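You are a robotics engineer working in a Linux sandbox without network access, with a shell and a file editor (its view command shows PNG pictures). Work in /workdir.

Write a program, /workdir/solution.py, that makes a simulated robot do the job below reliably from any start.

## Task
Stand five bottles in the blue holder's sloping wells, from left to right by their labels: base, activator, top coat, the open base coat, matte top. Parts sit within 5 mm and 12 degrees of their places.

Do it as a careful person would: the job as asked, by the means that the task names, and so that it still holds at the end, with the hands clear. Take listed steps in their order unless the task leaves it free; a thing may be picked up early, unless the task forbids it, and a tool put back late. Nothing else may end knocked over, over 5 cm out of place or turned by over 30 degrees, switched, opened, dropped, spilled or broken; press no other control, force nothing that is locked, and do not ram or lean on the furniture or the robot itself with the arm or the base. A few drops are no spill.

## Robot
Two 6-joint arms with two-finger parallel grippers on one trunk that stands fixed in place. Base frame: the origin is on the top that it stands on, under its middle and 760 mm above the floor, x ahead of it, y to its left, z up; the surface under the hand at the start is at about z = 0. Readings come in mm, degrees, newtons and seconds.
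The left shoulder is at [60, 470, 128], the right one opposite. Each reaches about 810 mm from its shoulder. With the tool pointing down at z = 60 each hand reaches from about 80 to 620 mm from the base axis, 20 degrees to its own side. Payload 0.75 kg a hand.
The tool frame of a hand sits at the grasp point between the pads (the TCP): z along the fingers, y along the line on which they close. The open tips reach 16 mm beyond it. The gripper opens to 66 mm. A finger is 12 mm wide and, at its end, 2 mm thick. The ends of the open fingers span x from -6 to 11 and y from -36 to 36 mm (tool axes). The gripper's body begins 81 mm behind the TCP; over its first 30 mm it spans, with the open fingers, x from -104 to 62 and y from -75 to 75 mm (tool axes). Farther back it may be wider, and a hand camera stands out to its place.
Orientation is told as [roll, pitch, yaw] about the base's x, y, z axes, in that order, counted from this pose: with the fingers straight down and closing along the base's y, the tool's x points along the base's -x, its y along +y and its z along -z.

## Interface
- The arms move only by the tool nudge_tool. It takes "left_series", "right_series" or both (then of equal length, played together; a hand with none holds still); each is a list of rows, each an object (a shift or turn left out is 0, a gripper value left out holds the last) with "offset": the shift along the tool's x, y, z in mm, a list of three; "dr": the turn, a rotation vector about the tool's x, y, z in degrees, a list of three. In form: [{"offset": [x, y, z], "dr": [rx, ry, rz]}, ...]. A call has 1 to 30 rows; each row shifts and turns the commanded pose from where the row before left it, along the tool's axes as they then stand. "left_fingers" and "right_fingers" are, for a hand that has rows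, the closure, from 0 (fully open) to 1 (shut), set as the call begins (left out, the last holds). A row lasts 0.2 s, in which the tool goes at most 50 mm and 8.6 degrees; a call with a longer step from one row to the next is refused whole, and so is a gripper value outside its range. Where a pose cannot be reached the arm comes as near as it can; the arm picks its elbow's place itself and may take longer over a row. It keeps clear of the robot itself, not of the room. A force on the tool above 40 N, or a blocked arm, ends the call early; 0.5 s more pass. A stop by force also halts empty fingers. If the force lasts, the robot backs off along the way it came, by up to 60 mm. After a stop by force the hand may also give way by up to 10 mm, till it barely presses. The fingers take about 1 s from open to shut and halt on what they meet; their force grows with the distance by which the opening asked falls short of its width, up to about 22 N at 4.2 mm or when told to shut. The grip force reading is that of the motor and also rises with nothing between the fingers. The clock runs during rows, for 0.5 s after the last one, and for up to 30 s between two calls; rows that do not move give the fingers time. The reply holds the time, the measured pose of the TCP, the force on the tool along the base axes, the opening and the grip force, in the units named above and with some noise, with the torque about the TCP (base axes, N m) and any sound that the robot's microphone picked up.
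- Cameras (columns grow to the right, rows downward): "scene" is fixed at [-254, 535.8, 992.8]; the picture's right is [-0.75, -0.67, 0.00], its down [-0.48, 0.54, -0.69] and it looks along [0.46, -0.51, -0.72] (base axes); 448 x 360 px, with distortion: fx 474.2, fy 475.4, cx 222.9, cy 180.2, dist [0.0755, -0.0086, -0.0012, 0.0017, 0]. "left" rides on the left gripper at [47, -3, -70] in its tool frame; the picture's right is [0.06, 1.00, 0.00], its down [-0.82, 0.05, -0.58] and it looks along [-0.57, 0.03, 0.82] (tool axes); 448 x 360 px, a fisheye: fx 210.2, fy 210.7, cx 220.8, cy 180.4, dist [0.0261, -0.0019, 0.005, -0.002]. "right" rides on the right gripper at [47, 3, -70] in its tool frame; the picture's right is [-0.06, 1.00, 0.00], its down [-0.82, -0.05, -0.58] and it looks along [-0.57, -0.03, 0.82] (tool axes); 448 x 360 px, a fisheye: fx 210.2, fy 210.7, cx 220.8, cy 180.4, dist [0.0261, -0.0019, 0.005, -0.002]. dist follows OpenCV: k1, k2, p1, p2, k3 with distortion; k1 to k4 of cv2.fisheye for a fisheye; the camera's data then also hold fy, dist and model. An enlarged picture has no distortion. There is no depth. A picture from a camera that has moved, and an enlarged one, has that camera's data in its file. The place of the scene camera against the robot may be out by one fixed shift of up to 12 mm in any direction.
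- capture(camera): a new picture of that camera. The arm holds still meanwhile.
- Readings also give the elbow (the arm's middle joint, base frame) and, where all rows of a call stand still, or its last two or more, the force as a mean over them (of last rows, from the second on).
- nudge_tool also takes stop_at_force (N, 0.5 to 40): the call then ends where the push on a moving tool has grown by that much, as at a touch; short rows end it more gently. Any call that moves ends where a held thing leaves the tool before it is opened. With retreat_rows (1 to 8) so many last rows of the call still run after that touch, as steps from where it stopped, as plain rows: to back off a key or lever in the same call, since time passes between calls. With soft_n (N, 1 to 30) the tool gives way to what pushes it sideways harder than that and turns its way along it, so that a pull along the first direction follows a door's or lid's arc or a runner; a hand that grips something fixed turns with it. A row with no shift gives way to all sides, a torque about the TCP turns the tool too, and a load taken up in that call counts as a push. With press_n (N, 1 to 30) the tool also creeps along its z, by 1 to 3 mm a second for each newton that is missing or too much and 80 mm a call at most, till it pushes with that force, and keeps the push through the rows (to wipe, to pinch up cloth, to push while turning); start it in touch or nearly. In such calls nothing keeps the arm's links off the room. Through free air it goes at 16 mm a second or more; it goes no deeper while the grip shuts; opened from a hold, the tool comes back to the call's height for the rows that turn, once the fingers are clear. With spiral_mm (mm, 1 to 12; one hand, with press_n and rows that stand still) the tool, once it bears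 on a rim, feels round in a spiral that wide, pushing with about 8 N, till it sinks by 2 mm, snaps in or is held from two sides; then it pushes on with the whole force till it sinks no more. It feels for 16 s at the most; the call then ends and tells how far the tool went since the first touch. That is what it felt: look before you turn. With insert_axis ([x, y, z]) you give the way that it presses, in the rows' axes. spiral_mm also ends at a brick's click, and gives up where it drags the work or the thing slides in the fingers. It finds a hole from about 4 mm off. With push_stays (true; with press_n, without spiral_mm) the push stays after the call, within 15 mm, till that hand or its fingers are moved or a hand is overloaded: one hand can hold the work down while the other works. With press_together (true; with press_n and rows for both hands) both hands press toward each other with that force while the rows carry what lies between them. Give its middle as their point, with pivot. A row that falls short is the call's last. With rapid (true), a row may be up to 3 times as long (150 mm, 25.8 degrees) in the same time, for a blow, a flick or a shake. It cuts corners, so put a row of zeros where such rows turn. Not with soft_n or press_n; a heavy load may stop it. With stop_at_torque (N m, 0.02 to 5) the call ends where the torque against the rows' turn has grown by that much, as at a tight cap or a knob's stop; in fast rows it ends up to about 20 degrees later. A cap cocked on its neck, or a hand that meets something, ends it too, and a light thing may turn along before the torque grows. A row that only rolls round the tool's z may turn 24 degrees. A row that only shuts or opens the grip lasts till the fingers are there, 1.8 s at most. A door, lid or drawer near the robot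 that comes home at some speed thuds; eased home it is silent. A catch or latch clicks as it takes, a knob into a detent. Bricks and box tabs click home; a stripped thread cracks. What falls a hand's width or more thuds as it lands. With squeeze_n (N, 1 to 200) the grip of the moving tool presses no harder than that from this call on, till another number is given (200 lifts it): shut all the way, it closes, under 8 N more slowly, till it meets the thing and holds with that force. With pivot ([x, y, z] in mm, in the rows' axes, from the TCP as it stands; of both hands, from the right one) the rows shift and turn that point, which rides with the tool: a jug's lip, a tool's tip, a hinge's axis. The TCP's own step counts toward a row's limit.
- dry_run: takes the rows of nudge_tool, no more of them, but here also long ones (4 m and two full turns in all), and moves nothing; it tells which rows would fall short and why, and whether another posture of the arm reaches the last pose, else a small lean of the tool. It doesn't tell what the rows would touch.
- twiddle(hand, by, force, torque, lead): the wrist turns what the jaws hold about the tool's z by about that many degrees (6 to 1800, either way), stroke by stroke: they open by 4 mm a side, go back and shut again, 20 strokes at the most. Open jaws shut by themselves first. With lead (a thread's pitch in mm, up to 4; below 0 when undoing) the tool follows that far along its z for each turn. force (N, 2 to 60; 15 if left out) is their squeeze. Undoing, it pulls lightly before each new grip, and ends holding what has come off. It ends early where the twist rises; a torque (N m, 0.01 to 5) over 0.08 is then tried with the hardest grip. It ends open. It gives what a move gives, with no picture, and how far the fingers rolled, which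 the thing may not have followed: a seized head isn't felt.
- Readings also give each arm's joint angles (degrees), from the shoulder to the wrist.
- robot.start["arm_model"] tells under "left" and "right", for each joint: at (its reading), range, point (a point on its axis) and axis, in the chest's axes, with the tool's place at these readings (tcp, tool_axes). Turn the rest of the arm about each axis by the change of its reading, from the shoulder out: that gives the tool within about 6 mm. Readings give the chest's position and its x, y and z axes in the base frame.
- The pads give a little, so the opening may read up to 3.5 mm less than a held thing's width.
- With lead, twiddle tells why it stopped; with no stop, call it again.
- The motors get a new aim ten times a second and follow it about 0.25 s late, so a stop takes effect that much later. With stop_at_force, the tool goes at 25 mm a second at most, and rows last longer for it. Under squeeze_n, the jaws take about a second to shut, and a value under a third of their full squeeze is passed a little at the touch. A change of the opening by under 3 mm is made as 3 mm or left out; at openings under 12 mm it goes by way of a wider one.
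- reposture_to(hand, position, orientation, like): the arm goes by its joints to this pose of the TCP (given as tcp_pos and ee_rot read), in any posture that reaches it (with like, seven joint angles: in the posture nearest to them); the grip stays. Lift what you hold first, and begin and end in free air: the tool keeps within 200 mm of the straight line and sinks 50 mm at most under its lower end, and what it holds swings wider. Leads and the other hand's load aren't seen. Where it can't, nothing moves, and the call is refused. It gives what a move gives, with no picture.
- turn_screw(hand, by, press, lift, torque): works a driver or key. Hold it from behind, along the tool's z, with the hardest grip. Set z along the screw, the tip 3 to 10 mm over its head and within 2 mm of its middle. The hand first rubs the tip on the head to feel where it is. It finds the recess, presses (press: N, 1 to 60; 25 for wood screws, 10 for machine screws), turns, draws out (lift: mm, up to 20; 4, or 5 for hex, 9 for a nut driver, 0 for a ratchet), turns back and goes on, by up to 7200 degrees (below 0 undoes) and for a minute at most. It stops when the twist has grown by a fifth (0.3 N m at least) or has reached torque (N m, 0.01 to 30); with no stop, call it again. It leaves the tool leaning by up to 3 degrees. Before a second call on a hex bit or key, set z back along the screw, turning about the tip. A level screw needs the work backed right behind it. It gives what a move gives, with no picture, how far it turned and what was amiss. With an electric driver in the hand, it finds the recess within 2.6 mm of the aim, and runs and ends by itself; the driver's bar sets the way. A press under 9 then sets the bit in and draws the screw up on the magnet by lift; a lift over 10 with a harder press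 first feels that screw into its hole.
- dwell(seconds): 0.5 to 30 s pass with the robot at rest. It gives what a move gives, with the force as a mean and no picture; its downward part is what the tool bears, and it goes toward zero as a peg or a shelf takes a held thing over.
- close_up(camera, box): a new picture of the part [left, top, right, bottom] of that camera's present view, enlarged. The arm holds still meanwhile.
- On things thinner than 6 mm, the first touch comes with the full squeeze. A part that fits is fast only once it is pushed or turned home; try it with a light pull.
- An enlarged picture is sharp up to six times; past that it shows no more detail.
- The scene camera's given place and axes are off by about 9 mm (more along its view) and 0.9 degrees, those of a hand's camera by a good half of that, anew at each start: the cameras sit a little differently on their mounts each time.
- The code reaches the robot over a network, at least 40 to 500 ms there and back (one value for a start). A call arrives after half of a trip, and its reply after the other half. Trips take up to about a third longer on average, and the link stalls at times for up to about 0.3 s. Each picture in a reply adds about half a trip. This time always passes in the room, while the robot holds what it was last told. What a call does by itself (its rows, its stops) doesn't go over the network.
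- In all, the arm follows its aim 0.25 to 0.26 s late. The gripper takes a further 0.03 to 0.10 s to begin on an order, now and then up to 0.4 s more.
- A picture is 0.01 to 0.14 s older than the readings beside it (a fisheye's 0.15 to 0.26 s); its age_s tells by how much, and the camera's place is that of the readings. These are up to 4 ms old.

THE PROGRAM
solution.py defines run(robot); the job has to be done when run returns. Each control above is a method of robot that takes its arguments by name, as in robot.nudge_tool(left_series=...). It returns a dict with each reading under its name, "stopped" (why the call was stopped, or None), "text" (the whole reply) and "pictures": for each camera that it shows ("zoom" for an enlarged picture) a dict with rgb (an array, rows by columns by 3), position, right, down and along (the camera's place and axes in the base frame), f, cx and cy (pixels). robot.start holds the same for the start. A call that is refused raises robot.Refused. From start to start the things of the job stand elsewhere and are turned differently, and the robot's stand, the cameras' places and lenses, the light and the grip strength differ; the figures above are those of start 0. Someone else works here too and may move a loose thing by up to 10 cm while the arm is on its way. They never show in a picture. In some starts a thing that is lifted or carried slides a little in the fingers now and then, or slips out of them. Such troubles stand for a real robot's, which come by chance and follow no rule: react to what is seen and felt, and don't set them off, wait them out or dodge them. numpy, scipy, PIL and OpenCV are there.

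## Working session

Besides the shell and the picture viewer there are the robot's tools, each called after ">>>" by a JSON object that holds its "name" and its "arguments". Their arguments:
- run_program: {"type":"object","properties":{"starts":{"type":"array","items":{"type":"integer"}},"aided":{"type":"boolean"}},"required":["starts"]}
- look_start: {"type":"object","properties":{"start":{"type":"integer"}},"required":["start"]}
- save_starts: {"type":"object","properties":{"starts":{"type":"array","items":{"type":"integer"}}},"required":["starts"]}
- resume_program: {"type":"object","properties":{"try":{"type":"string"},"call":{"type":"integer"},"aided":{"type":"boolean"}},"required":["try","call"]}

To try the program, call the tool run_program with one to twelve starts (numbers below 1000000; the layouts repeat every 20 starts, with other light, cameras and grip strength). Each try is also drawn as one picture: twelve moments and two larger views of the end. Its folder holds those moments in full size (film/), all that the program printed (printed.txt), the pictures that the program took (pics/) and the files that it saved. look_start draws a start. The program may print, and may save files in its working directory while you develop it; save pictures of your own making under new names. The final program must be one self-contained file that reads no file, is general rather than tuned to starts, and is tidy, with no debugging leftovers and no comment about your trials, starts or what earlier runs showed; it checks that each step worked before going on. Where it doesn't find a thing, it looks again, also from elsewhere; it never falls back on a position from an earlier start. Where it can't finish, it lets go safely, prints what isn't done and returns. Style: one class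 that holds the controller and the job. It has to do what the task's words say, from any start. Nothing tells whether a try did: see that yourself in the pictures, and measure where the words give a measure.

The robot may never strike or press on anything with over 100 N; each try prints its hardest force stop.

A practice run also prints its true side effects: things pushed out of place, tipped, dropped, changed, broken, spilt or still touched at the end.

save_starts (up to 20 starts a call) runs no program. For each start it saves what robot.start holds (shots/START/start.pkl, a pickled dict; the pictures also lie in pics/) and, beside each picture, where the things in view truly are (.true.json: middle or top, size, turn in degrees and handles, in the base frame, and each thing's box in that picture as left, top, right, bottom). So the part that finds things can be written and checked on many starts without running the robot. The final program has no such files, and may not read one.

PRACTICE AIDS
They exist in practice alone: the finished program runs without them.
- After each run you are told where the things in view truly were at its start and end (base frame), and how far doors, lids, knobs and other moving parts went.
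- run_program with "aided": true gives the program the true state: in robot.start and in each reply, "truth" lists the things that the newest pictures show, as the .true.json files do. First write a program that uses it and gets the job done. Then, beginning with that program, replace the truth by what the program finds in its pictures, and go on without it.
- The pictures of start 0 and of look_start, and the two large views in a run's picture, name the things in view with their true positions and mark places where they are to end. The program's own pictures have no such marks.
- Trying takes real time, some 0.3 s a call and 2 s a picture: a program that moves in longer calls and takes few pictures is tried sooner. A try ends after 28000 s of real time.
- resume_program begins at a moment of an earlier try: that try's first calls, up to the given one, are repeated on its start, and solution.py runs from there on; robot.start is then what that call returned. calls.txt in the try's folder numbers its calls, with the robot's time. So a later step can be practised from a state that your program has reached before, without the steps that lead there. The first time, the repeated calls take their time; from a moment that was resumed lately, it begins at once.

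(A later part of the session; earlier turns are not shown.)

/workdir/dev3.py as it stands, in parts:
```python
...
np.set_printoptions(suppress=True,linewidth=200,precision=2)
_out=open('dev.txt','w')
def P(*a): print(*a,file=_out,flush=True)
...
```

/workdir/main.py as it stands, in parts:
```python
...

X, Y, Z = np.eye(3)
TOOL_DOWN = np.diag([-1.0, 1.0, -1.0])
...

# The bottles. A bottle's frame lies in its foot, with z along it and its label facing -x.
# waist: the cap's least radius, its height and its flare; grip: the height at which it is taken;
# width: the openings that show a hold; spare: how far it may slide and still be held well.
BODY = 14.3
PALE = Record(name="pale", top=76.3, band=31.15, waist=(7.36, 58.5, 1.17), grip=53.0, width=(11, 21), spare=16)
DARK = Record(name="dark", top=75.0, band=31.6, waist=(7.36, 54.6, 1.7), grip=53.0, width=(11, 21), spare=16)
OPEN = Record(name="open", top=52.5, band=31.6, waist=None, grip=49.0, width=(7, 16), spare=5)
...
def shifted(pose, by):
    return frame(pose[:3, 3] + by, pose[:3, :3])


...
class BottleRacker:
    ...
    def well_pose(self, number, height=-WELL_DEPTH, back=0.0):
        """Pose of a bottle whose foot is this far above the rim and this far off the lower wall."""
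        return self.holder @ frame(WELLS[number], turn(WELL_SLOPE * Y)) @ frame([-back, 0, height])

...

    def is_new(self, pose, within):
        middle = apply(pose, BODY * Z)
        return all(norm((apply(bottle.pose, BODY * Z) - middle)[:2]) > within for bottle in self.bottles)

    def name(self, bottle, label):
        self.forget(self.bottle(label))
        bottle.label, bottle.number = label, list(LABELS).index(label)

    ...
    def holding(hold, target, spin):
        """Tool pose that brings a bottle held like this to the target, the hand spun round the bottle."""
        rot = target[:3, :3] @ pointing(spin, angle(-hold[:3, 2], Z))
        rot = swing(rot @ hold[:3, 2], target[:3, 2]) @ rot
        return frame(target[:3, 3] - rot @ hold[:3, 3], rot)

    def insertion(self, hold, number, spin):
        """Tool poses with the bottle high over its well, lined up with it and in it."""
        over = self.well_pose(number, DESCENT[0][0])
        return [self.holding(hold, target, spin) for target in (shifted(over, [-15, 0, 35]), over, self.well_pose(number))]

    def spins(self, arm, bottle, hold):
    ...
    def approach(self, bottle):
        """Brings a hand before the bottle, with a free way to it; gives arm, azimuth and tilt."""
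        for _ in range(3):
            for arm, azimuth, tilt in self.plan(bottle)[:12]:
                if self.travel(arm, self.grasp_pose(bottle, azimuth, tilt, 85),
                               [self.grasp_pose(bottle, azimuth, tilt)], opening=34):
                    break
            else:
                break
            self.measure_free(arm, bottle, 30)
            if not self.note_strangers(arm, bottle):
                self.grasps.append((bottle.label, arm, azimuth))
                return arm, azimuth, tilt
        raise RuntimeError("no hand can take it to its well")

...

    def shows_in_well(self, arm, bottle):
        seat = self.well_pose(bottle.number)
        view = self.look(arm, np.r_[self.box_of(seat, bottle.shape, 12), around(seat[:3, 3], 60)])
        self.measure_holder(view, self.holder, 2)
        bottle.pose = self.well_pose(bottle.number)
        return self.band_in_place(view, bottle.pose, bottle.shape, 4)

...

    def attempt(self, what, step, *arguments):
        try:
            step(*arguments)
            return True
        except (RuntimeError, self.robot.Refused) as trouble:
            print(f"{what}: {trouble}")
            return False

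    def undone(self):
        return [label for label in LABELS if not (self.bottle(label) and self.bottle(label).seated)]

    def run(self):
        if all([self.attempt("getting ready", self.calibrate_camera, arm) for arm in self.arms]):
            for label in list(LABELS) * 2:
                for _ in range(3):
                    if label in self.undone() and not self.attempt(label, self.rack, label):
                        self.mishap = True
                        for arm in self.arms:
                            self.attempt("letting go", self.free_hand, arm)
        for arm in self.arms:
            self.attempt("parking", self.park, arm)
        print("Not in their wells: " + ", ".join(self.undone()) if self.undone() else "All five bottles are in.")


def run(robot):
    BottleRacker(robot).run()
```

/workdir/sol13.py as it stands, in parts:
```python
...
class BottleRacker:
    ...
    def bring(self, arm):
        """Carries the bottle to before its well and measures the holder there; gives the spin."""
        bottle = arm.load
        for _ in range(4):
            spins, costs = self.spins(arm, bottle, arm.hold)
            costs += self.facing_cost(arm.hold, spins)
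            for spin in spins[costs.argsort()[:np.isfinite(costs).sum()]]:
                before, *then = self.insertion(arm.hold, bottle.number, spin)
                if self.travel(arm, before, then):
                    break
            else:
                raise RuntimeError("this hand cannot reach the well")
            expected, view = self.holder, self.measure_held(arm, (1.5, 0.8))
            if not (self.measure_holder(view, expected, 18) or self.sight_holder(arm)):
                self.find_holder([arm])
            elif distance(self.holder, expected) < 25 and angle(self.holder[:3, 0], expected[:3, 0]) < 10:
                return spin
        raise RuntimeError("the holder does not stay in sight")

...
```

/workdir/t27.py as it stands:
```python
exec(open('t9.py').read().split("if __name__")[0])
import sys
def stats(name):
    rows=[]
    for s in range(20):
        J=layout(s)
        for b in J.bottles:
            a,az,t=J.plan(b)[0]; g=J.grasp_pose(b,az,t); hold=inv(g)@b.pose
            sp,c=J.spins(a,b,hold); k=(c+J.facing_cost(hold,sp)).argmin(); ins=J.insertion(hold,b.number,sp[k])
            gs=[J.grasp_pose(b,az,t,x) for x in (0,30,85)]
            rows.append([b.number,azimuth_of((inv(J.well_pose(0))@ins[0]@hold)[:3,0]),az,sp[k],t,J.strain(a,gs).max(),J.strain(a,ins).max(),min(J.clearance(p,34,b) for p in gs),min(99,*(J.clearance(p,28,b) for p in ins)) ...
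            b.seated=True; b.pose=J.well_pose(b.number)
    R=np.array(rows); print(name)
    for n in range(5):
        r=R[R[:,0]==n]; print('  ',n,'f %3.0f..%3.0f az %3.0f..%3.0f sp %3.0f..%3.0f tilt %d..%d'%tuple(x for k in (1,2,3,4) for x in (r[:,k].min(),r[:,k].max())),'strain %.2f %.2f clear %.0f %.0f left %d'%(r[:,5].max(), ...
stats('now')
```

```bash
cd /workdir; python3 - <<'E'
s=open('main.py').read()
def rep(a,b,n=1):
    global s
    assert s.count(a)==n,(s.count(a),a)
    s=s.replace(a,b)
rep('''        return [self.holding(hold, target, spin) for target in (shifted(over, [-15, 0, 35]), over, self.well_pose(number))]
''','''        targets = shifted(over, [-15, 0, 35]), over, self.well_pose(number)
        return [self.holding(hold, target, spin) for target in targets]
''')
for n in ("pale","dark","open"): rep(f'name="{n}", ','')
rep("X, Y, Z = np.eye(3)","Y, Z = np.eye(3)[1:]")
rep('''# The bottles. A bottle's frame lies in its foot, with z along it and its label facing -x.
# waist: the cap's least radius, its height and its flare; grip: the height at which it is taken;
# width: the openings that show a hold; spare: how far it may slide and still be held well.
''','''# The bottles: capped with a pale or a dark shoulder, or open. A bottle's frame lies in its foot,
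# with z along it and its label facing -x. band: the height of the orange band's upper edge;
# waist: the cap's least radius, its height and its flare; grip: the height at which it is taken;
# width: the openings that show a hold; spare: how far it may slide and still be held well.
''')
rep("except (RuntimeError, self.robot.Refused) as trouble:","except (RuntimeError, ValueError, self.robot.Refused) as trouble:")
rep('''                for _ in range(3):
                    if label in self.undone()''','''                for _ in range(4):
                    if label in self.undone()''')
rep('''    def attempt(self, what, step, *arguments):
''','''    def attempt(self, what, step, *arguments):
        """Runs a step; whether it worked. If it did not, prints why."""
''')
rep('''    def run(self):
''','''    def run(self):
        """Racks the bottles in order, with several tries for each and a second round for any left over."""
''')
rep('''    def shows_in_well(self, arm, bottle):
''','''    def shows_in_well(self, arm, bottle):
        """Whether the bottle's band shows at the height that it has when the bottle is seated."""
''')
rep('''    def name(self, bottle, label):
''','''    def name(self, bottle, label):
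        """Gives the bottle its label and its well, in place of any other that was taken for it."""
''')
rep('''    def is_new(self, pose, within):
''','''    def is_new(self, pose, within):
        """Whether no known bottle is within this distance of the pose."""
''')
open('main.py','w').write(s)
d=open('dev3.py').read()
if 'PALE.name' not in d: open('dev3.py','w').write(d.replace("_out=open(","PALE.name,DARK.name,OPEN.name='pale','dark','open'\n_out=open(",1))
E
grep -n "\bX\b" main.py; awk 'length>120' main.py; cp main.py solution.py; cp main.py main23.py; python3 -c "import solution; print(solution.run)"; grep -n "open(\|print(\|pickle\|imwrite\|truth" solution.py; python3 t27.py
```

```text
<function run at 0x7f38df155b20>
1253:            print(f"{what}: {trouble}")
1270:        print("Not in their wells: " + ", ".join(self.undone()) if self.undone() else "All five bottles are in.")
now
   0 f  -3..  6 az   8.. 48 sp -32..  0 tilt 30..42 strain 0.21 0.04 clear 12 32 left 20
   1 f  -5..  4 az -40.. 24 sp -40.. 32 tilt 30..48 strain 0.30 0.32 clear 15 10 left 5
   2 f  -5..  8 az  24.. 56 sp   0..  8 tilt 42..48 strain 0.33 0.32 clear 19 12 left 3
   3 f  -1..  9 az -40.. 24 sp -40.. 24 tilt 30..42 strain 0.58 0.60 clear 57 8 left 1
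   4 f  -3..  6 az   0.. 32 sp -16..  0 tilt 42..42 strain 0.22 0.02 clear 109 16 left 1
```

>>> {"name": "run_program", "arguments": {"starts": [1600,1601,1602,1603,1604,1605,1606,1607,1608,1609]}}

```text
start 1600: the program ran to its end; ended at 274 s after 221 calls; force stops 0; side effects: none; picture: runs/023_start1600/film.png
truly, at the start (base frame, mm): dip base bottle middle [239.0, 78.0, 26.0], turned -23.0 degrees; activator bottle middle [220.0, -52.0, 26.0], turned -110.0 degrees; top coat bottle middle [313.0, 149.0, 26.0], turned -55.0 degrees; base coat gel bottle middle [294.0, -140.0, 26.0], turned -93.0 degrees; matte top coat bottle middle [212.0, 1.0, 26.0], turned -44.0 degrees; top coat brush cap middle [313.0, 149.0, 42.0], turned -55.0 degrees; dip base brush cap middle [239.0, 78.0, 42.0], turned -23.0 degrees; lilac powder lid middle [325.0, 225.0, 28.0], turned -75.0 degrees; lilac powder jar middle [325.0, 225.0, 15.0], turned -75.0 degrees; activator brush cap middle [220.0, -52.0, 42.0], turned -110.0 degrees; white powder lid middle [415.0, 235.0, 28.0], turned -65.0 degrees; matte top coat brush cap middle [212.0, 1.0, 40.0], turned -44.0 degrees; base coat gel brush cap middle [354.0, -52.0, 9.0], turned 15.0 degrees; white powder jar middle [415.0, 235.0, 15.0], turned -65.0 degrees; glitter finger rest middle [319.0, 2.0, 11.0], turned -90.0 degrees; hexagon bottle holder middle [412.0, 0.0, 15.0], turned -90.0 degrees
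truly, at the end (base frame, mm): dip base bottle middle [404.0, 83.0, 35.0], turned -88.0 degrees; activator bottle middle [427.0, 41.0, 35.0], turned -84.0 degrees; top coat bottle middle [403.0, 0.0, 35.0], turned -86.0 degrees; base coat gel bottle middle [426.0, -40.0, 35.0], turned -88.0 degrees; matte top coat bottle middle [403.0, -82.0, 35.0], turned -94.0 degrees; blue-stand nail tip middle [246.0, -335.0, 36.0], turned 5.0 degrees; silver-stand nail tip middle [229.0, -275.0, 36.0], turned -10.0 degrees; black-stand nail tip middle [326.0, -310.0, 36.0], turned 10.0 degrees; blue tip stand middle [245.0, -335.0, 18.0], turned 5.0 degrees; emery board middle [215.0, 430.0, 2.0], turned -87.0 degrees; silver tip stand middle [228.0, -275.0, 18.0], turned -10.0 degrees; green-stand nail tip middle [311.0, -246.0, 36.0], turned -20.0 degrees; buffing block middle [235.0, 265.0, 13.0], turned -102.0 degrees; black tip stand middle [325.0, -310.0, 18.0], turned 10.0 degrees; dip tray middle [325.0, 325.0, 8.0], turned -10.0 degrees; nail art brush middle [215.0, -456.0, 4.0], turned 86.0 degrees
truly, parts that move: sanding bit turns from 0 (shut) to 360 (open) degrees: 0 at the start, 0 to 0 on the way, 0 at the end; drill switch slides from 0 (shut) to 8 (open) mm: -0 at the start, -0 to -0 on the way, -0 at the end
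All five bottles are in.

start 1601: the program ran to its end; ended at 324 s after 225 calls; force stops 0; side effects: none; picture: runs/023_start1601/film.png
truly, at the start (base frame, mm): dip base bottle middle [218.0, 113.0, 26.0], turned -41.0 degrees; activator bottle middle [222.0, -78.0, 26.0], turned -112.0 degrees; top coat bottle middle [309.0, 154.0, 26.0], turned -62.0 degrees; base coat gel bottle middle [290.0, -150.0, 26.0], turned -89.0 degrees; matte top coat bottle middle [215.0, 6.0, 26.0], turned -57.0 degrees; top coat brush cap middle [309.0, 154.0, 42.0], turned -62.0 degrees; white powder lid middle [415.0, 235.0, 28.0], turned -65.0 degrees; lilac powder lid middle [325.0, 225.0, 28.0], turned -75.0 degrees; activator brush cap middle [222.0, -78.0, 42.0], turned -112.0 degrees; green-stand nail tip middle [311.0, -246.0, 36.0], turned -20.0 degrees; gold-stand nail tip middle [236.0, -216.0, 36.0], turned -28.0 degrees; white powder jar middle [415.0, 235.0, 15.0], turned -65.0 degrees; lilac powder jar middle [325.0, 225.0, 15.0], turned -75.0 degrees; teal marble ink brush cap middle [435.0, -265.0, 40.0], turned -115.0 degrees; base coat gel brush cap middle [345.0, -58.0, 9.0], turned 18.0 degrees; green tip stand middle [310.0, -245.0, 18.0], turned -20.0 degrees
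truly, at the end (base frame, mm): dip base bottle middle [404.0, 83.0, 35.0], turned -89.0 degrees; activator bottle middle [427.0, 40.0, 35.0], turned -85.0 degrees; top coat bottle middle [403.0, 0.0, 35.0], turned -87.0 degrees; base coat gel bottle middle [426.0, -40.0, 35.0], turned -91.0 degrees; matte top coat bottle middle [403.0, -82.0, 35.0], turned -89.0 degrees; blue-stand nail tip middle [246.0, -335.0, 36.0], turned 5.0 degrees; silver-stand nail tip middle [229.0, -275.0, 36.0], turned -10.0 degrees; black-stand nail tip middle [326.0, -310.0, 36.0], turned 10.0 degrees; blue tip stand middle [245.0, -335.0, 18.0], turned 5.0 degrees; emery board middle [215.0, 430.0, 2.0], turned -87.0 degrees; green-stand nail tip middle [311.0, -246.0, 36.0], turned -20.0 degrees; buffing block middle [235.0, 265.0, 13.0], turned -102.0 degrees; silver tip stand middle [228.0, -275.0, 18.0], turned -10.0 degrees; black tip stand middle [325.0, -310.0, 18.0], turned 10.0 degrees; dip tray middle [325.0, 325.0, 8.0], turned -10.0 degrees; gold-stand nail tip middle [236.0, -216.0, 36.0], turned -28.0 degrees
truly, parts that move: sanding bit turns from 0 (shut) to 360 (open) degrees: 0 at the start, 0 to 0 on the way, 0 at the end
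All five bottles are in.

start 1602: the program ran to its end; ended at 284 s after 221 calls; force stops 0; side effects: none; picture: runs/023_start1602/film.png
truly, at the start (base frame, mm): dip base bottle middle [222.0, 105.0, 26.0], turned -60.0 degrees; activator bottle middle [211.0, -49.0, 26.0], turned -117.0 degrees; top coat bottle middle [313.0, 150.0, 26.0], turned -57.0 degrees; base coat gel bottle middle [283.0, -140.0, 26.0], turned -97.0 degrees; matte top coat bottle middle [212.0, 33.0, 26.0], turned -72.0 degrees; white powder lid middle [415.0, 235.0, 28.0], turned -65.0 degrees; top coat brush cap middle [313.0, 150.0, 42.0], turned -57.0 degrees; lilac powder lid middle [325.0, 225.0, 28.0], turned -75.0 degrees; green-stand nail tip middle [311.0, -246.0, 36.0], turned -20.0 degrees; white powder jar middle [415.0, 235.0, 15.0], turned -65.0 degrees; gold-stand nail tip middle [236.0, -216.0, 36.0], turned -28.0 degrees; lilac powder jar middle [325.0, 225.0, 15.0], turned -75.0 degrees; activator brush cap middle [211.0, -49.0, 42.0], turned -117.0 degrees; base coat gel brush cap middle [349.0, -57.0, 9.0], turned 11.0 degrees; teal marble ink brush cap middle [435.0, -265.0, 40.0], turned -115.0 degrees; green tip stand middle [310.0, -245.0, 18.0], turned -20.0 degrees
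truly, at the end (base frame, mm): dip base bottle middle [403.0, 83.0, 35.0], turned -87.0 degrees; activator bottle middle [426.0, 41.0, 35.0], turned -94.0 degrees; top coat bottle middle [402.0, 0.0, 35.0], turned -90.0 degrees; base coat gel bottle middle [426.0, -40.0, 35.0], turned -87.0 degrees; matte top coat bottle middle [403.0, -82.0, 35.0], turned -90.0 degrees; blue-stand nail tip middle [246.0, -335.0, 36.0], turned 5.0 degrees; silver-stand nail tip middle [229.0, -275.0, 36.0], turned -10.0 degrees; black-stand nail tip middle [326.0, -310.0, 36.0], turned 10.0 degrees; blue tip stand middle [245.0, -335.0, 18.0], turned 5.0 degrees; emery board middle [215.0, 430.0, 2.0], turned -87.0 degrees; nail art brush middle [215.0, -456.0, 4.0], turned 86.0 degrees; buffing block middle [235.0, 265.0, 13.0], turned -102.0 degrees; silver tip stand middle [228.0, -275.0, 18.0], turned -10.0 degrees; dip tray middle [325.0, 325.0, 8.0], turned -10.0 degrees; green-stand nail tip middle [311.0, -246.0, 36.0], turned -20.0 degrees; black tip stand middle [325.0, -310.0, 18.0], turned 10.0 degrees
truly, parts that move: sanding bit turns from 0 (shut) to 360 (open) degrees: 0 at the start, 0 to 0 on the way, 0 at the end
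All five bottles are in.

start 1603: the program ran to its end; ended at 244 s after 209 calls; force stops 0; side effects: none; picture: runs/023_start1603/film.png
truly, at the start (base frame, mm): dip base bottle middle [223.0, 107.0, 26.0], turned -56.0 degrees; activator bottle middle [209.0, -54.0, 26.0], turned -89.0 degrees; top coat bottle middle [314.0, 133.0, 26.0], turned -70.0 degrees; base coat gel bottle middle [290.0, -162.0, 26.0], turned -82.0 degrees; matte top coat bottle middle [209.0, 25.0, 26.0], turned -62.0 degrees; top coat brush cap middle [314.0, 133.0, 42.0], turned -70.0 degrees; lilac powder lid middle [325.0, 225.0, 28.0], turned -75.0 degrees; white powder lid middle [415.0, 235.0, 28.0], turned -65.0 degrees; base coat gel brush cap middle [334.0, -64.0, 9.0], turned 25.0 degrees; activator brush cap middle [209.0, -54.0, 42.0], turned -89.0 degrees; lilac powder jar middle [325.0, 225.0, 15.0], turned -75.0 degrees; white powder jar middle [415.0, 235.0, 15.0], turned -65.0 degrees; green-stand nail tip middle [311.0, -246.0, 36.0], turned -20.0 degrees; gold-stand nail tip middle [236.0, -216.0, 36.0], turned -28.0 degrees; dip base brush cap middle [223.0, 107.0, 42.0], turned -56.0 degrees; teal marble ink brush cap middle [435.0, -265.0, 40.0], turned -115.0 degrees
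truly, at the end (base frame, mm): dip base bottle middle [404.0, 83.0, 35.0], turned -90.0 degrees; activator bottle middle [427.0, 40.0, 35.0], turned -83.0 degrees; top coat bottle middle [403.0, 0.0, 35.0], turned -86.0 degrees; base coat gel bottle middle [426.0, -40.0, 35.0], turned -90.0 degrees; matte top coat bottle middle [403.0, -82.0, 35.0], turned -89.0 degrees; blue-stand nail tip middle [246.0, -335.0, 36.0], turned 5.0 degrees; silver-stand nail tip middle [229.0, -275.0, 36.0], turned -10.0 degrees; black-stand nail tip middle [326.0, -310.0, 36.0], turned 10.0 degrees; blue tip stand middle [245.0, -335.0, 18.0], turned 5.0 degrees; emery board middle [215.0, 430.0, 2.0], turned -87.0 degrees; nail art brush middle [215.0, -456.0, 4.0], turned 86.0 degrees; silver tip stand middle [228.0, -275.0, 18.0], turned -10.0 degrees; black tip stand middle [325.0, -310.0, 18.0], turned 10.0 degrees; buffing block middle [235.0, 265.0, 13.0], turned -102.0 degrees; green-stand nail tip middle [311.0, -246.0, 36.0], turned -20.0 degrees; dip tray middle [325.0, 325.0, 8.0], turned -10.0 degrees
truly, parts that move: sanding bit turns from 0 (shut) to 360 (open) degrees: 0 at the start, 0 to 0 on the way, 0 at the end
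All five bottles are in.

start 1604: the program ran to its end; ended at 261 s after 221 calls; force stops 0; side effects: none; picture: runs/023_start1604/film.png
truly, at the start (base frame, mm): dip base bottle middle [230.0, 68.0, 26.0], turned -53.0 degrees; activator bottle middle [217.0, -130.0, 26.0], turned -96.0 degrees; top coat bottle middle [307.0, 85.0, 26.0], turned -69.0 degrees; base coat gel bottle middle [294.0, -190.0, 26.0], turned -93.0 degrees; matte top coat bottle middle [213.0, -45.0, 26.0], turned -70.0 degrees; top coat brush cap middle [307.0, 85.0, 42.0], turned -69.0 degrees; dip base brush cap middle [230.0, 68.0, 42.0], turned -53.0 degrees; lilac powder lid middle [325.0, 175.0, 28.0], turned -75.0 degrees; activator brush cap middle [217.0, -130.0, 42.0], turned -96.0 degrees; white powder lid middle [415.0, 185.0, 28.0], turned -65.0 degrees; lilac powder jar middle [325.0, 175.0, 15.0], turned -75.0 degrees; matte top coat brush cap middle [213.0, -45.0, 40.0], turned -70.0 degrees; glitter finger rest middle [319.0, -48.0, 11.0], turned -90.0 degrees; hexagon bottle holder middle [412.0, -50.0, 15.0], turned -90.0 degrees; white powder jar middle [415.0, 185.0, 15.0], turned -65.0 degrees; gold-stand nail tip middle [236.0, -266.0, 36.0], turned -28.0 degrees
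truly, at the end (base frame, mm): dip base bottle middle [404.0, 32.0, 35.0], turned -94.0 degrees; activator bottle middle [427.0, -10.0, 35.0], turned -90.0 degrees; top coat bottle middle [403.0, -50.0, 35.0], turned -89.0 degrees; base coat gel bottle middle [426.0, -90.0, 35.0], turned -88.0 degrees; matte top coat bottle middle [403.0, -132.0, 35.0], turned -88.0 degrees; blue-stand nail tip middle [246.0, -385.0, 36.0], turned 5.0 degrees; silver-stand nail tip middle [229.0, -325.0, 36.0], turned -10.0 degrees; black-stand nail tip middle [326.0, -360.0, 36.0], turned 10.0 degrees; gold-stand nail tip middle [236.0, -266.0, 36.0], turned -28.0 degrees; green-stand nail tip middle [311.0, -296.0, 36.0], turned -20.0 degrees; emery board middle [215.0, 380.0, 2.0], turned -87.0 degrees; blue tip stand middle [245.0, -385.0, 18.0], turned 5.0 degrees; silver tip stand middle [228.0, -325.0, 18.0], turned -10.0 degrees; black tip stand middle [325.0, -360.0, 18.0], turned 10.0 degrees; cordless nail drill middle [315.0, 470.0, 23.0], turned -90.0 degrees; gold tip stand middle [235.0, -265.0, 18.0], turned -28.0 degrees
truly, parts that move: sanding bit turns from 0 (shut) to 360 (open) degrees: 0 at the start, 0 to 0 on the way, 0 at the end; drill switch slides from 0 (shut) to 8 (open) mm: -0 at the start, -0 to -0 on the way, -0 at the end
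All five bottles are in.

start 1605: the program ran to its end; ended at 247 s after 207 calls; force stops 0; side effects: none; picture: runs/023_start1605/film.png
truly, at the start (base frame, mm): dip base bottle middle [242.0, 112.0, 26.0], turned -56.0 degrees; activator bottle middle [224.0, -65.0, 26.0], turned -98.0 degrees; top coat bottle middle [319.0, 148.0, 26.0], turned -58.0 degrees; base coat gel bottle middle [293.0, -152.0, 26.0], turned -91.0 degrees; matte top coat bottle middle [202.0, -8.0, 26.0], turned -47.0 degrees; top coat brush cap middle [319.0, 148.0, 42.0], turned -58.0 degrees; dip base brush cap middle [242.0, 112.0, 42.0], turned -56.0 degrees; activator brush cap middle [224.0, -65.0, 42.0], turned -98.0 degrees; base coat gel brush cap middle [351.0, -62.0, 9.0], turned 16.0 degrees; green-stand nail tip middle [311.0, -246.0, 36.0], turned -20.0 degrees; gold-stand nail tip middle [236.0, -216.0, 36.0], turned -28.0 degrees; lilac powder lid middle [325.0, 225.0, 28.0], turned -75.0 degrees; teal marble ink brush cap middle [435.0, -265.0, 40.0], turned -115.0 degrees; matte top coat brush cap middle [202.0, -8.0, 40.0], turned -47.0 degrees; green tip stand middle [310.0, -245.0, 18.0], turned -20.0 degrees; glitter finger rest middle [319.0, 2.0, 11.0], turned -90.0 degrees
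truly, at the end (base frame, mm): dip base bottle middle [404.0, 82.0, 35.0], turned -91.0 degrees; activator bottle middle [427.0, 41.0, 35.0], turned -88.0 degrees; top coat bottle middle [403.0, 0.0, 35.0], turned -88.0 degrees; base coat gel bottle middle [426.0, -40.0, 35.0], turned -91.0 degrees; matte top coat bottle middle [402.0, -82.0, 35.0], turned -94.0 degrees; blue-stand nail tip middle [246.0, -335.0, 36.0], turned 5.0 degrees; silver-stand nail tip middle [229.0, -275.0, 36.0], turned -10.0 degrees; emery board middle [215.0, 430.0, 2.0], turned -87.0 degrees; black-stand nail tip middle [326.0, -310.0, 36.0], turned 10.0 degrees; blue tip stand middle [245.0, -335.0, 18.0], turned 5.0 degrees; dip tray middle [325.0, 325.0, 8.0], turned -10.0 degrees; buffing block middle [235.0, 265.0, 13.0], turned -102.0 degrees; nail art brush middle [215.0, -456.0, 4.0], turned 86.0 degrees; silver tip stand middle [228.0, -275.0, 18.0], turned -10.0 degrees; green-stand nail tip middle [311.0, -246.0, 36.0], turned -20.0 degrees; black tip stand middle [325.0, -310.0, 18.0], turned 10.0 degrees
truly, parts that move: sanding bit turns from 0 (shut) to 360 (open) degrees: 0 at the start, 0 to 0 on the way, 0 at the end
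All five bottles are in.

start 1606: the program ran to its end; ended at 327 s after 215 calls; force stops 0; side effects: none; picture: runs/023_start1606/film.png
truly, at the start (base frame, mm): dip base bottle middle [214.0, 89.0, 26.0], turned -31.0 degrees; activator bottle middle [205.0, -77.0, 26.0], turned -79.0 degrees; top coat bottle middle [318.0, 143.0, 26.0], turned -42.0 degrees; base coat gel bottle middle [296.0, -147.0, 26.0], turned -89.0 degrees; matte top coat bottle middle [202.0, 1.0, 26.0], turned -54.0 degrees; top coat brush cap middle [318.0, 143.0, 42.0], turned -42.0 degrees; activator brush cap middle [205.0, -77.0, 42.0], turned -79.0 degrees; dip base brush cap middle [214.0, 89.0, 42.0], turned -31.0 degrees; lilac powder lid middle [325.0, 225.0, 28.0], turned -75.0 degrees; base coat gel brush cap middle [350.0, -55.0, 9.0], turned 19.0 degrees; matte top coat brush cap middle [202.0, 1.0, 40.0], turned -54.0 degrees; green-stand nail tip middle [311.0, -246.0, 36.0], turned -20.0 degrees; glitter finger rest middle [319.0, 2.0, 11.0], turned -90.0 degrees; lilac powder jar middle [325.0, 225.0, 15.0], turned -75.0 degrees; gold-stand nail tip middle [236.0, -216.0, 36.0], turned -28.0 degrees; white powder lid middle [415.0, 235.0, 28.0], turned -65.0 degrees
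truly, at the end (base frame, mm): dip base bottle middle [404.0, 82.0, 35.0], turned -91.0 degrees; activator bottle middle [427.0, 40.0, 35.0], turned -91.0 degrees; top coat bottle middle [403.0, 0.0, 35.0], turned -91.0 degrees; base coat gel bottle middle [426.0, -40.0, 35.0], turned -90.0 degrees; matte top coat bottle middle [403.0, -82.0, 35.0], turned -95.0 degrees; blue-stand nail tip middle [246.0, -335.0, 36.0], turned 5.0 degrees; silver-stand nail tip middle [229.0, -275.0, 36.0], turned -10.0 degrees; black-stand nail tip middle [326.0, -310.0, 36.0], turned 10.0 degrees; blue tip stand middle [245.0, -335.0, 18.0], turned 5.0 degrees; emery board middle [215.0, 430.0, 2.0], turned -87.0 degrees; buffing block middle [235.0, 265.0, 13.0], turned -102.0 degrees; silver tip stand middle [228.0, -275.0, 18.0], turned -10.0 degrees; dip tray middle [325.0, 325.0, 8.0], turned -10.0 degrees; green-stand nail tip middle [311.0, -246.0, 36.0], turned -20.0 degrees; nail art brush middle [215.0, -456.0, 4.0], turned 86.0 degrees; black tip stand middle [325.0, -310.0, 18.0], turned 10.0 degrees
truly, parts that move: sanding bit turns from 0 (shut) to 360 (open) degrees: 0 at the start, 0 to 0 on the way, 0 at the end; drill switch slides from 0 (shut) to 8 (open) mm: -0 at the start, -0 to -0 on the way, -0 at the end
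All five bottles are in.

start 1607: the program ran to its end; ended at 332 s after 231 calls; force stops 0; side effects: none; picture: runs/023_start1607/film.png
truly, at the start (base frame, mm): dip base bottle middle [221.0, 181.0, 26.0], turned -45.0 degrees; activator bottle middle [206.0, 17.0, 26.0], turned -94.0 degrees; top coat bottle middle [314.0, 243.0, 26.0], turned -61.0 degrees; base coat gel bottle middle [264.0, -52.0, 26.0], turned -97.0 degrees; matte top coat bottle middle [212.0, 114.0, 26.0], turned -85.0 degrees; base coat gel brush cap middle [330.0, 32.0, 9.0], turned 11.0 degrees; green-stand nail tip middle [311.0, -146.0, 36.0], turned -20.0 degrees; teal marble ink brush cap middle [435.0, -165.0, 40.0], turned -115.0 degrees; activator brush cap middle [206.0, 17.0, 42.0], turned -94.0 degrees; gold-stand nail tip middle [236.0, -116.0, 36.0], turned -28.0 degrees; green tip stand middle [310.0, -145.0, 18.0], turned -20.0 degrees; white powder lid middle [415.0, 335.0, 28.0], turned -65.0 degrees; glitter finger rest middle [319.0, 102.0, 11.0], turned -90.0 degrees; hexagon bottle holder middle [412.0, 100.0, 15.0], turned -90.0 degrees; teal marble ink bottle middle [435.0, -165.0, 26.0], turned -115.0 degrees; gold tip stand middle [235.0, -115.0, 18.0], turned -28.0 degrees
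truly, at the end (base frame, mm): dip base bottle middle [404.0, 182.0, 35.0], turned -93.0 degrees; activator bottle middle [427.0, 140.0, 35.0], turned -93.0 degrees; top coat bottle middle [403.0, 99.0, 35.0], turned -92.0 degrees; base coat gel bottle middle [426.0, 59.0, 35.0], turned -90.0 degrees; matte top coat bottle middle [403.0, 18.0, 35.0], turned -93.0 degrees; buffing block middle [235.0, 365.0, 13.0], turned -102.0 degrees; nail art brush middle [215.0, -356.0, 4.0], turned 86.0 degrees; lilac powder lid middle [325.0, 325.0, 28.0], turned -75.0 degrees; blue-stand nail tip middle [246.0, -235.0, 36.0], turned 5.0 degrees; lilac powder jar middle [325.0, 325.0, 15.0], turned -75.0 degrees; dip tray middle [325.0, 425.0, 8.0], turned -10.0 degrees; blue tip stand middle [245.0, -235.0, 18.0], turned 5.0 degrees; black-stand nail tip middle [326.0, -210.0, 36.0], turned 10.0 degrees; white powder lid middle [415.0, 335.0, 28.0], turned -65.0 degrees; silver-stand nail tip middle [229.0, -175.0, 36.0], turned -10.0 degrees; emery board middle [215.0, 530.0, 2.0], turned -87.0 degrees
truly, parts that move: thirty second key slides from 0 (shut) to 2 (open) mm: -0 at the start, -0 to -0 on the way, -0 at the end; sixty second key slides from 0 (shut) to 2 (open) mm: -0 at the start, -0 to -0 on the way, -0 at the end
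All five bottles are in.

start 1608: the program ran to its end; ended at 291 s after 215 calls; force stops 0; side effects: none; picture: runs/023_start1608/film.png
truly, at the start (base frame, mm): dip base bottle middle [234.0, 50.0, 26.0], turned -24.0 degrees; activator bottle middle [222.0, -97.0, 26.0], turned -90.0 degrees; top coat bottle middle [318.0, 105.0, 26.0], turned -52.0 degrees; base coat gel bottle middle [279.0, -195.0, 26.0], turned -97.0 degrees; matte top coat bottle middle [210.0, -16.0, 26.0], turned -75.0 degrees; top coat brush cap middle [318.0, 105.0, 42.0], turned -52.0 degrees; dip base brush cap middle [234.0, 50.0, 42.0], turned -24.0 degrees; lilac powder lid middle [325.0, 175.0, 28.0], turned -75.0 degrees; teal marble ink brush cap middle [435.0, -315.0, 40.0], turned -115.0 degrees; green-stand nail tip middle [311.0, -296.0, 36.0], turned -20.0 degrees; white powder lid middle [415.0, 185.0, 28.0], turned -65.0 degrees; lilac powder jar middle [325.0, 175.0, 15.0], turned -75.0 degrees; base coat gel brush cap middle [346.0, -112.0, 9.0], turned 10.0 degrees; white powder jar middle [415.0, 185.0, 15.0], turned -65.0 degrees; gold-stand nail tip middle [236.0, -266.0, 36.0], turned -28.0 degrees; teal marble ink bottle middle [435.0, -315.0, 26.0], turned -115.0 degrees
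truly, at the end (base frame, mm): dip base bottle middle [404.0, 33.0, 35.0], turned -90.0 degrees; activator bottle middle [427.0, -10.0, 35.0], turned -91.0 degrees; top coat bottle middle [403.0, -50.0, 35.0], turned -94.0 degrees; base coat gel bottle middle [426.0, -90.0, 35.0], turned -84.0 degrees; matte top coat bottle middle [403.0, -132.0, 35.0], turned -90.0 degrees; blue-stand nail tip middle [246.0, -385.0, 36.0], turned 5.0 degrees; silver-stand nail tip middle [229.0, -325.0, 36.0], turned -10.0 degrees; black-stand nail tip middle [326.0, -360.0, 36.0], turned 10.0 degrees; green-stand nail tip middle [311.0, -296.0, 36.0], turned -20.0 degrees; blue tip stand middle [245.0, -385.0, 18.0], turned 5.0 degrees; gold-stand nail tip middle [236.0, -266.0, 36.0], turned -28.0 degrees; silver tip stand middle [228.0, -325.0, 18.0], turned -10.0 degrees; emery board middle [215.0, 380.0, 2.0], turned -87.0 degrees; black tip stand middle [325.0, -360.0, 18.0], turned 10.0 degrees; green tip stand middle [310.0, -295.0, 18.0], turned -20.0 degrees; gold tip stand middle [235.0, -265.0, 18.0], turned -28.0 degrees
truly, parts that move: sanding bit turns from 0 (shut) to 360 (open) degrees: 0 at the start, 0 to 0 on the way, 0 at the end; drill switch slides from 0 (shut) to 8 (open) mm: -0 at the start, -0 to -0 on the way, -0 at the end
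All five bottles are in.

start 1609: the program ran to its end; ended at 258 s after 209 calls; force stops 0; side effects: none; picture: runs/023_start1609/film.png
truly, at the start (base frame, mm): dip base bottle middle [240.0, 116.0, 26.0], turned -42.0 degrees; activator bottle middle [208.0, -58.0, 26.0], turned -97.0 degrees; top coat bottle middle [319.0, 148.0, 26.0], turned -58.0 degrees; base coat gel bottle middle [275.0, -153.0, 26.0], turned -95.0 degrees; matte top coat bottle middle [211.0, 15.0, 26.0], turned -70.0 degrees; top coat brush cap middle [319.0, 148.0, 42.0], turned -58.0 degrees; base coat gel brush cap middle [339.0, -67.0, 9.0], turned 12.0 degrees; activator brush cap middle [208.0, -58.0, 42.0], turned -97.0 degrees; dip base brush cap middle [240.0, 116.0, 42.0], turned -42.0 degrees; green-stand nail tip middle [311.0, -246.0, 36.0], turned -20.0 degrees; gold-stand nail tip middle [236.0, -216.0, 36.0], turned -28.0 degrees; glitter finger rest middle [319.0, 2.0, 11.0], turned -90.0 degrees; matte top coat brush cap middle [211.0, 15.0, 40.0], turned -70.0 degrees; teal marble ink brush cap middle [435.0, -265.0, 40.0], turned -115.0 degrees; hexagon bottle holder middle [412.0, 0.0, 15.0], turned -90.0 degrees; green tip stand middle [310.0, -245.0, 18.0], turned -20.0 degrees
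truly, at the end (base frame, mm): dip base bottle middle [404.0, 83.0, 35.0], turned -88.0 degrees; activator bottle middle [427.0, 41.0, 35.0], turned -89.0 degrees; top coat bottle middle [403.0, 0.0, 35.0], turned -91.0 degrees; base coat gel bottle middle [426.0, -40.0, 35.0], turned -91.0 degrees; matte top coat bottle middle [403.0, -82.0, 35.0], turned -96.0 degrees; blue-stand nail tip middle [246.0, -335.0, 36.0], turned 5.0 degrees; silver-stand nail tip middle [229.0, -275.0, 36.0], turned -10.0 degrees; black-stand nail tip middle [326.0, -310.0, 36.0], turned 10.0 degrees; blue tip stand middle [245.0, -335.0, 18.0], turned 5.0 degrees; silver tip stand middle [228.0, -275.0, 18.0], turned -10.0 degrees; buffing block middle [235.0, 265.0, 13.0], turned -102.0 degrees; emery board middle [215.0, 430.0, 2.0], turned -87.0 degrees; nail art brush middle [215.0, -456.0, 4.0], turned 86.0 degrees; green-stand nail tip middle [311.0, -246.0, 36.0], turned -20.0 degrees; dip tray middle [325.0, 325.0, 8.0], turned -10.0 degrees; black tip stand middle [325.0, -310.0, 18.0], turned 10.0 degrees
truly, parts that move: sanding bit turns from 0 (shut) to 360 (open) degrees: 0 at the start, 0 to 0 on the way, 0 at the end
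All five bottles are in.
```

```bash
cd /workdir; cmp main23.py solution.py && echo same
```

```text
same
```

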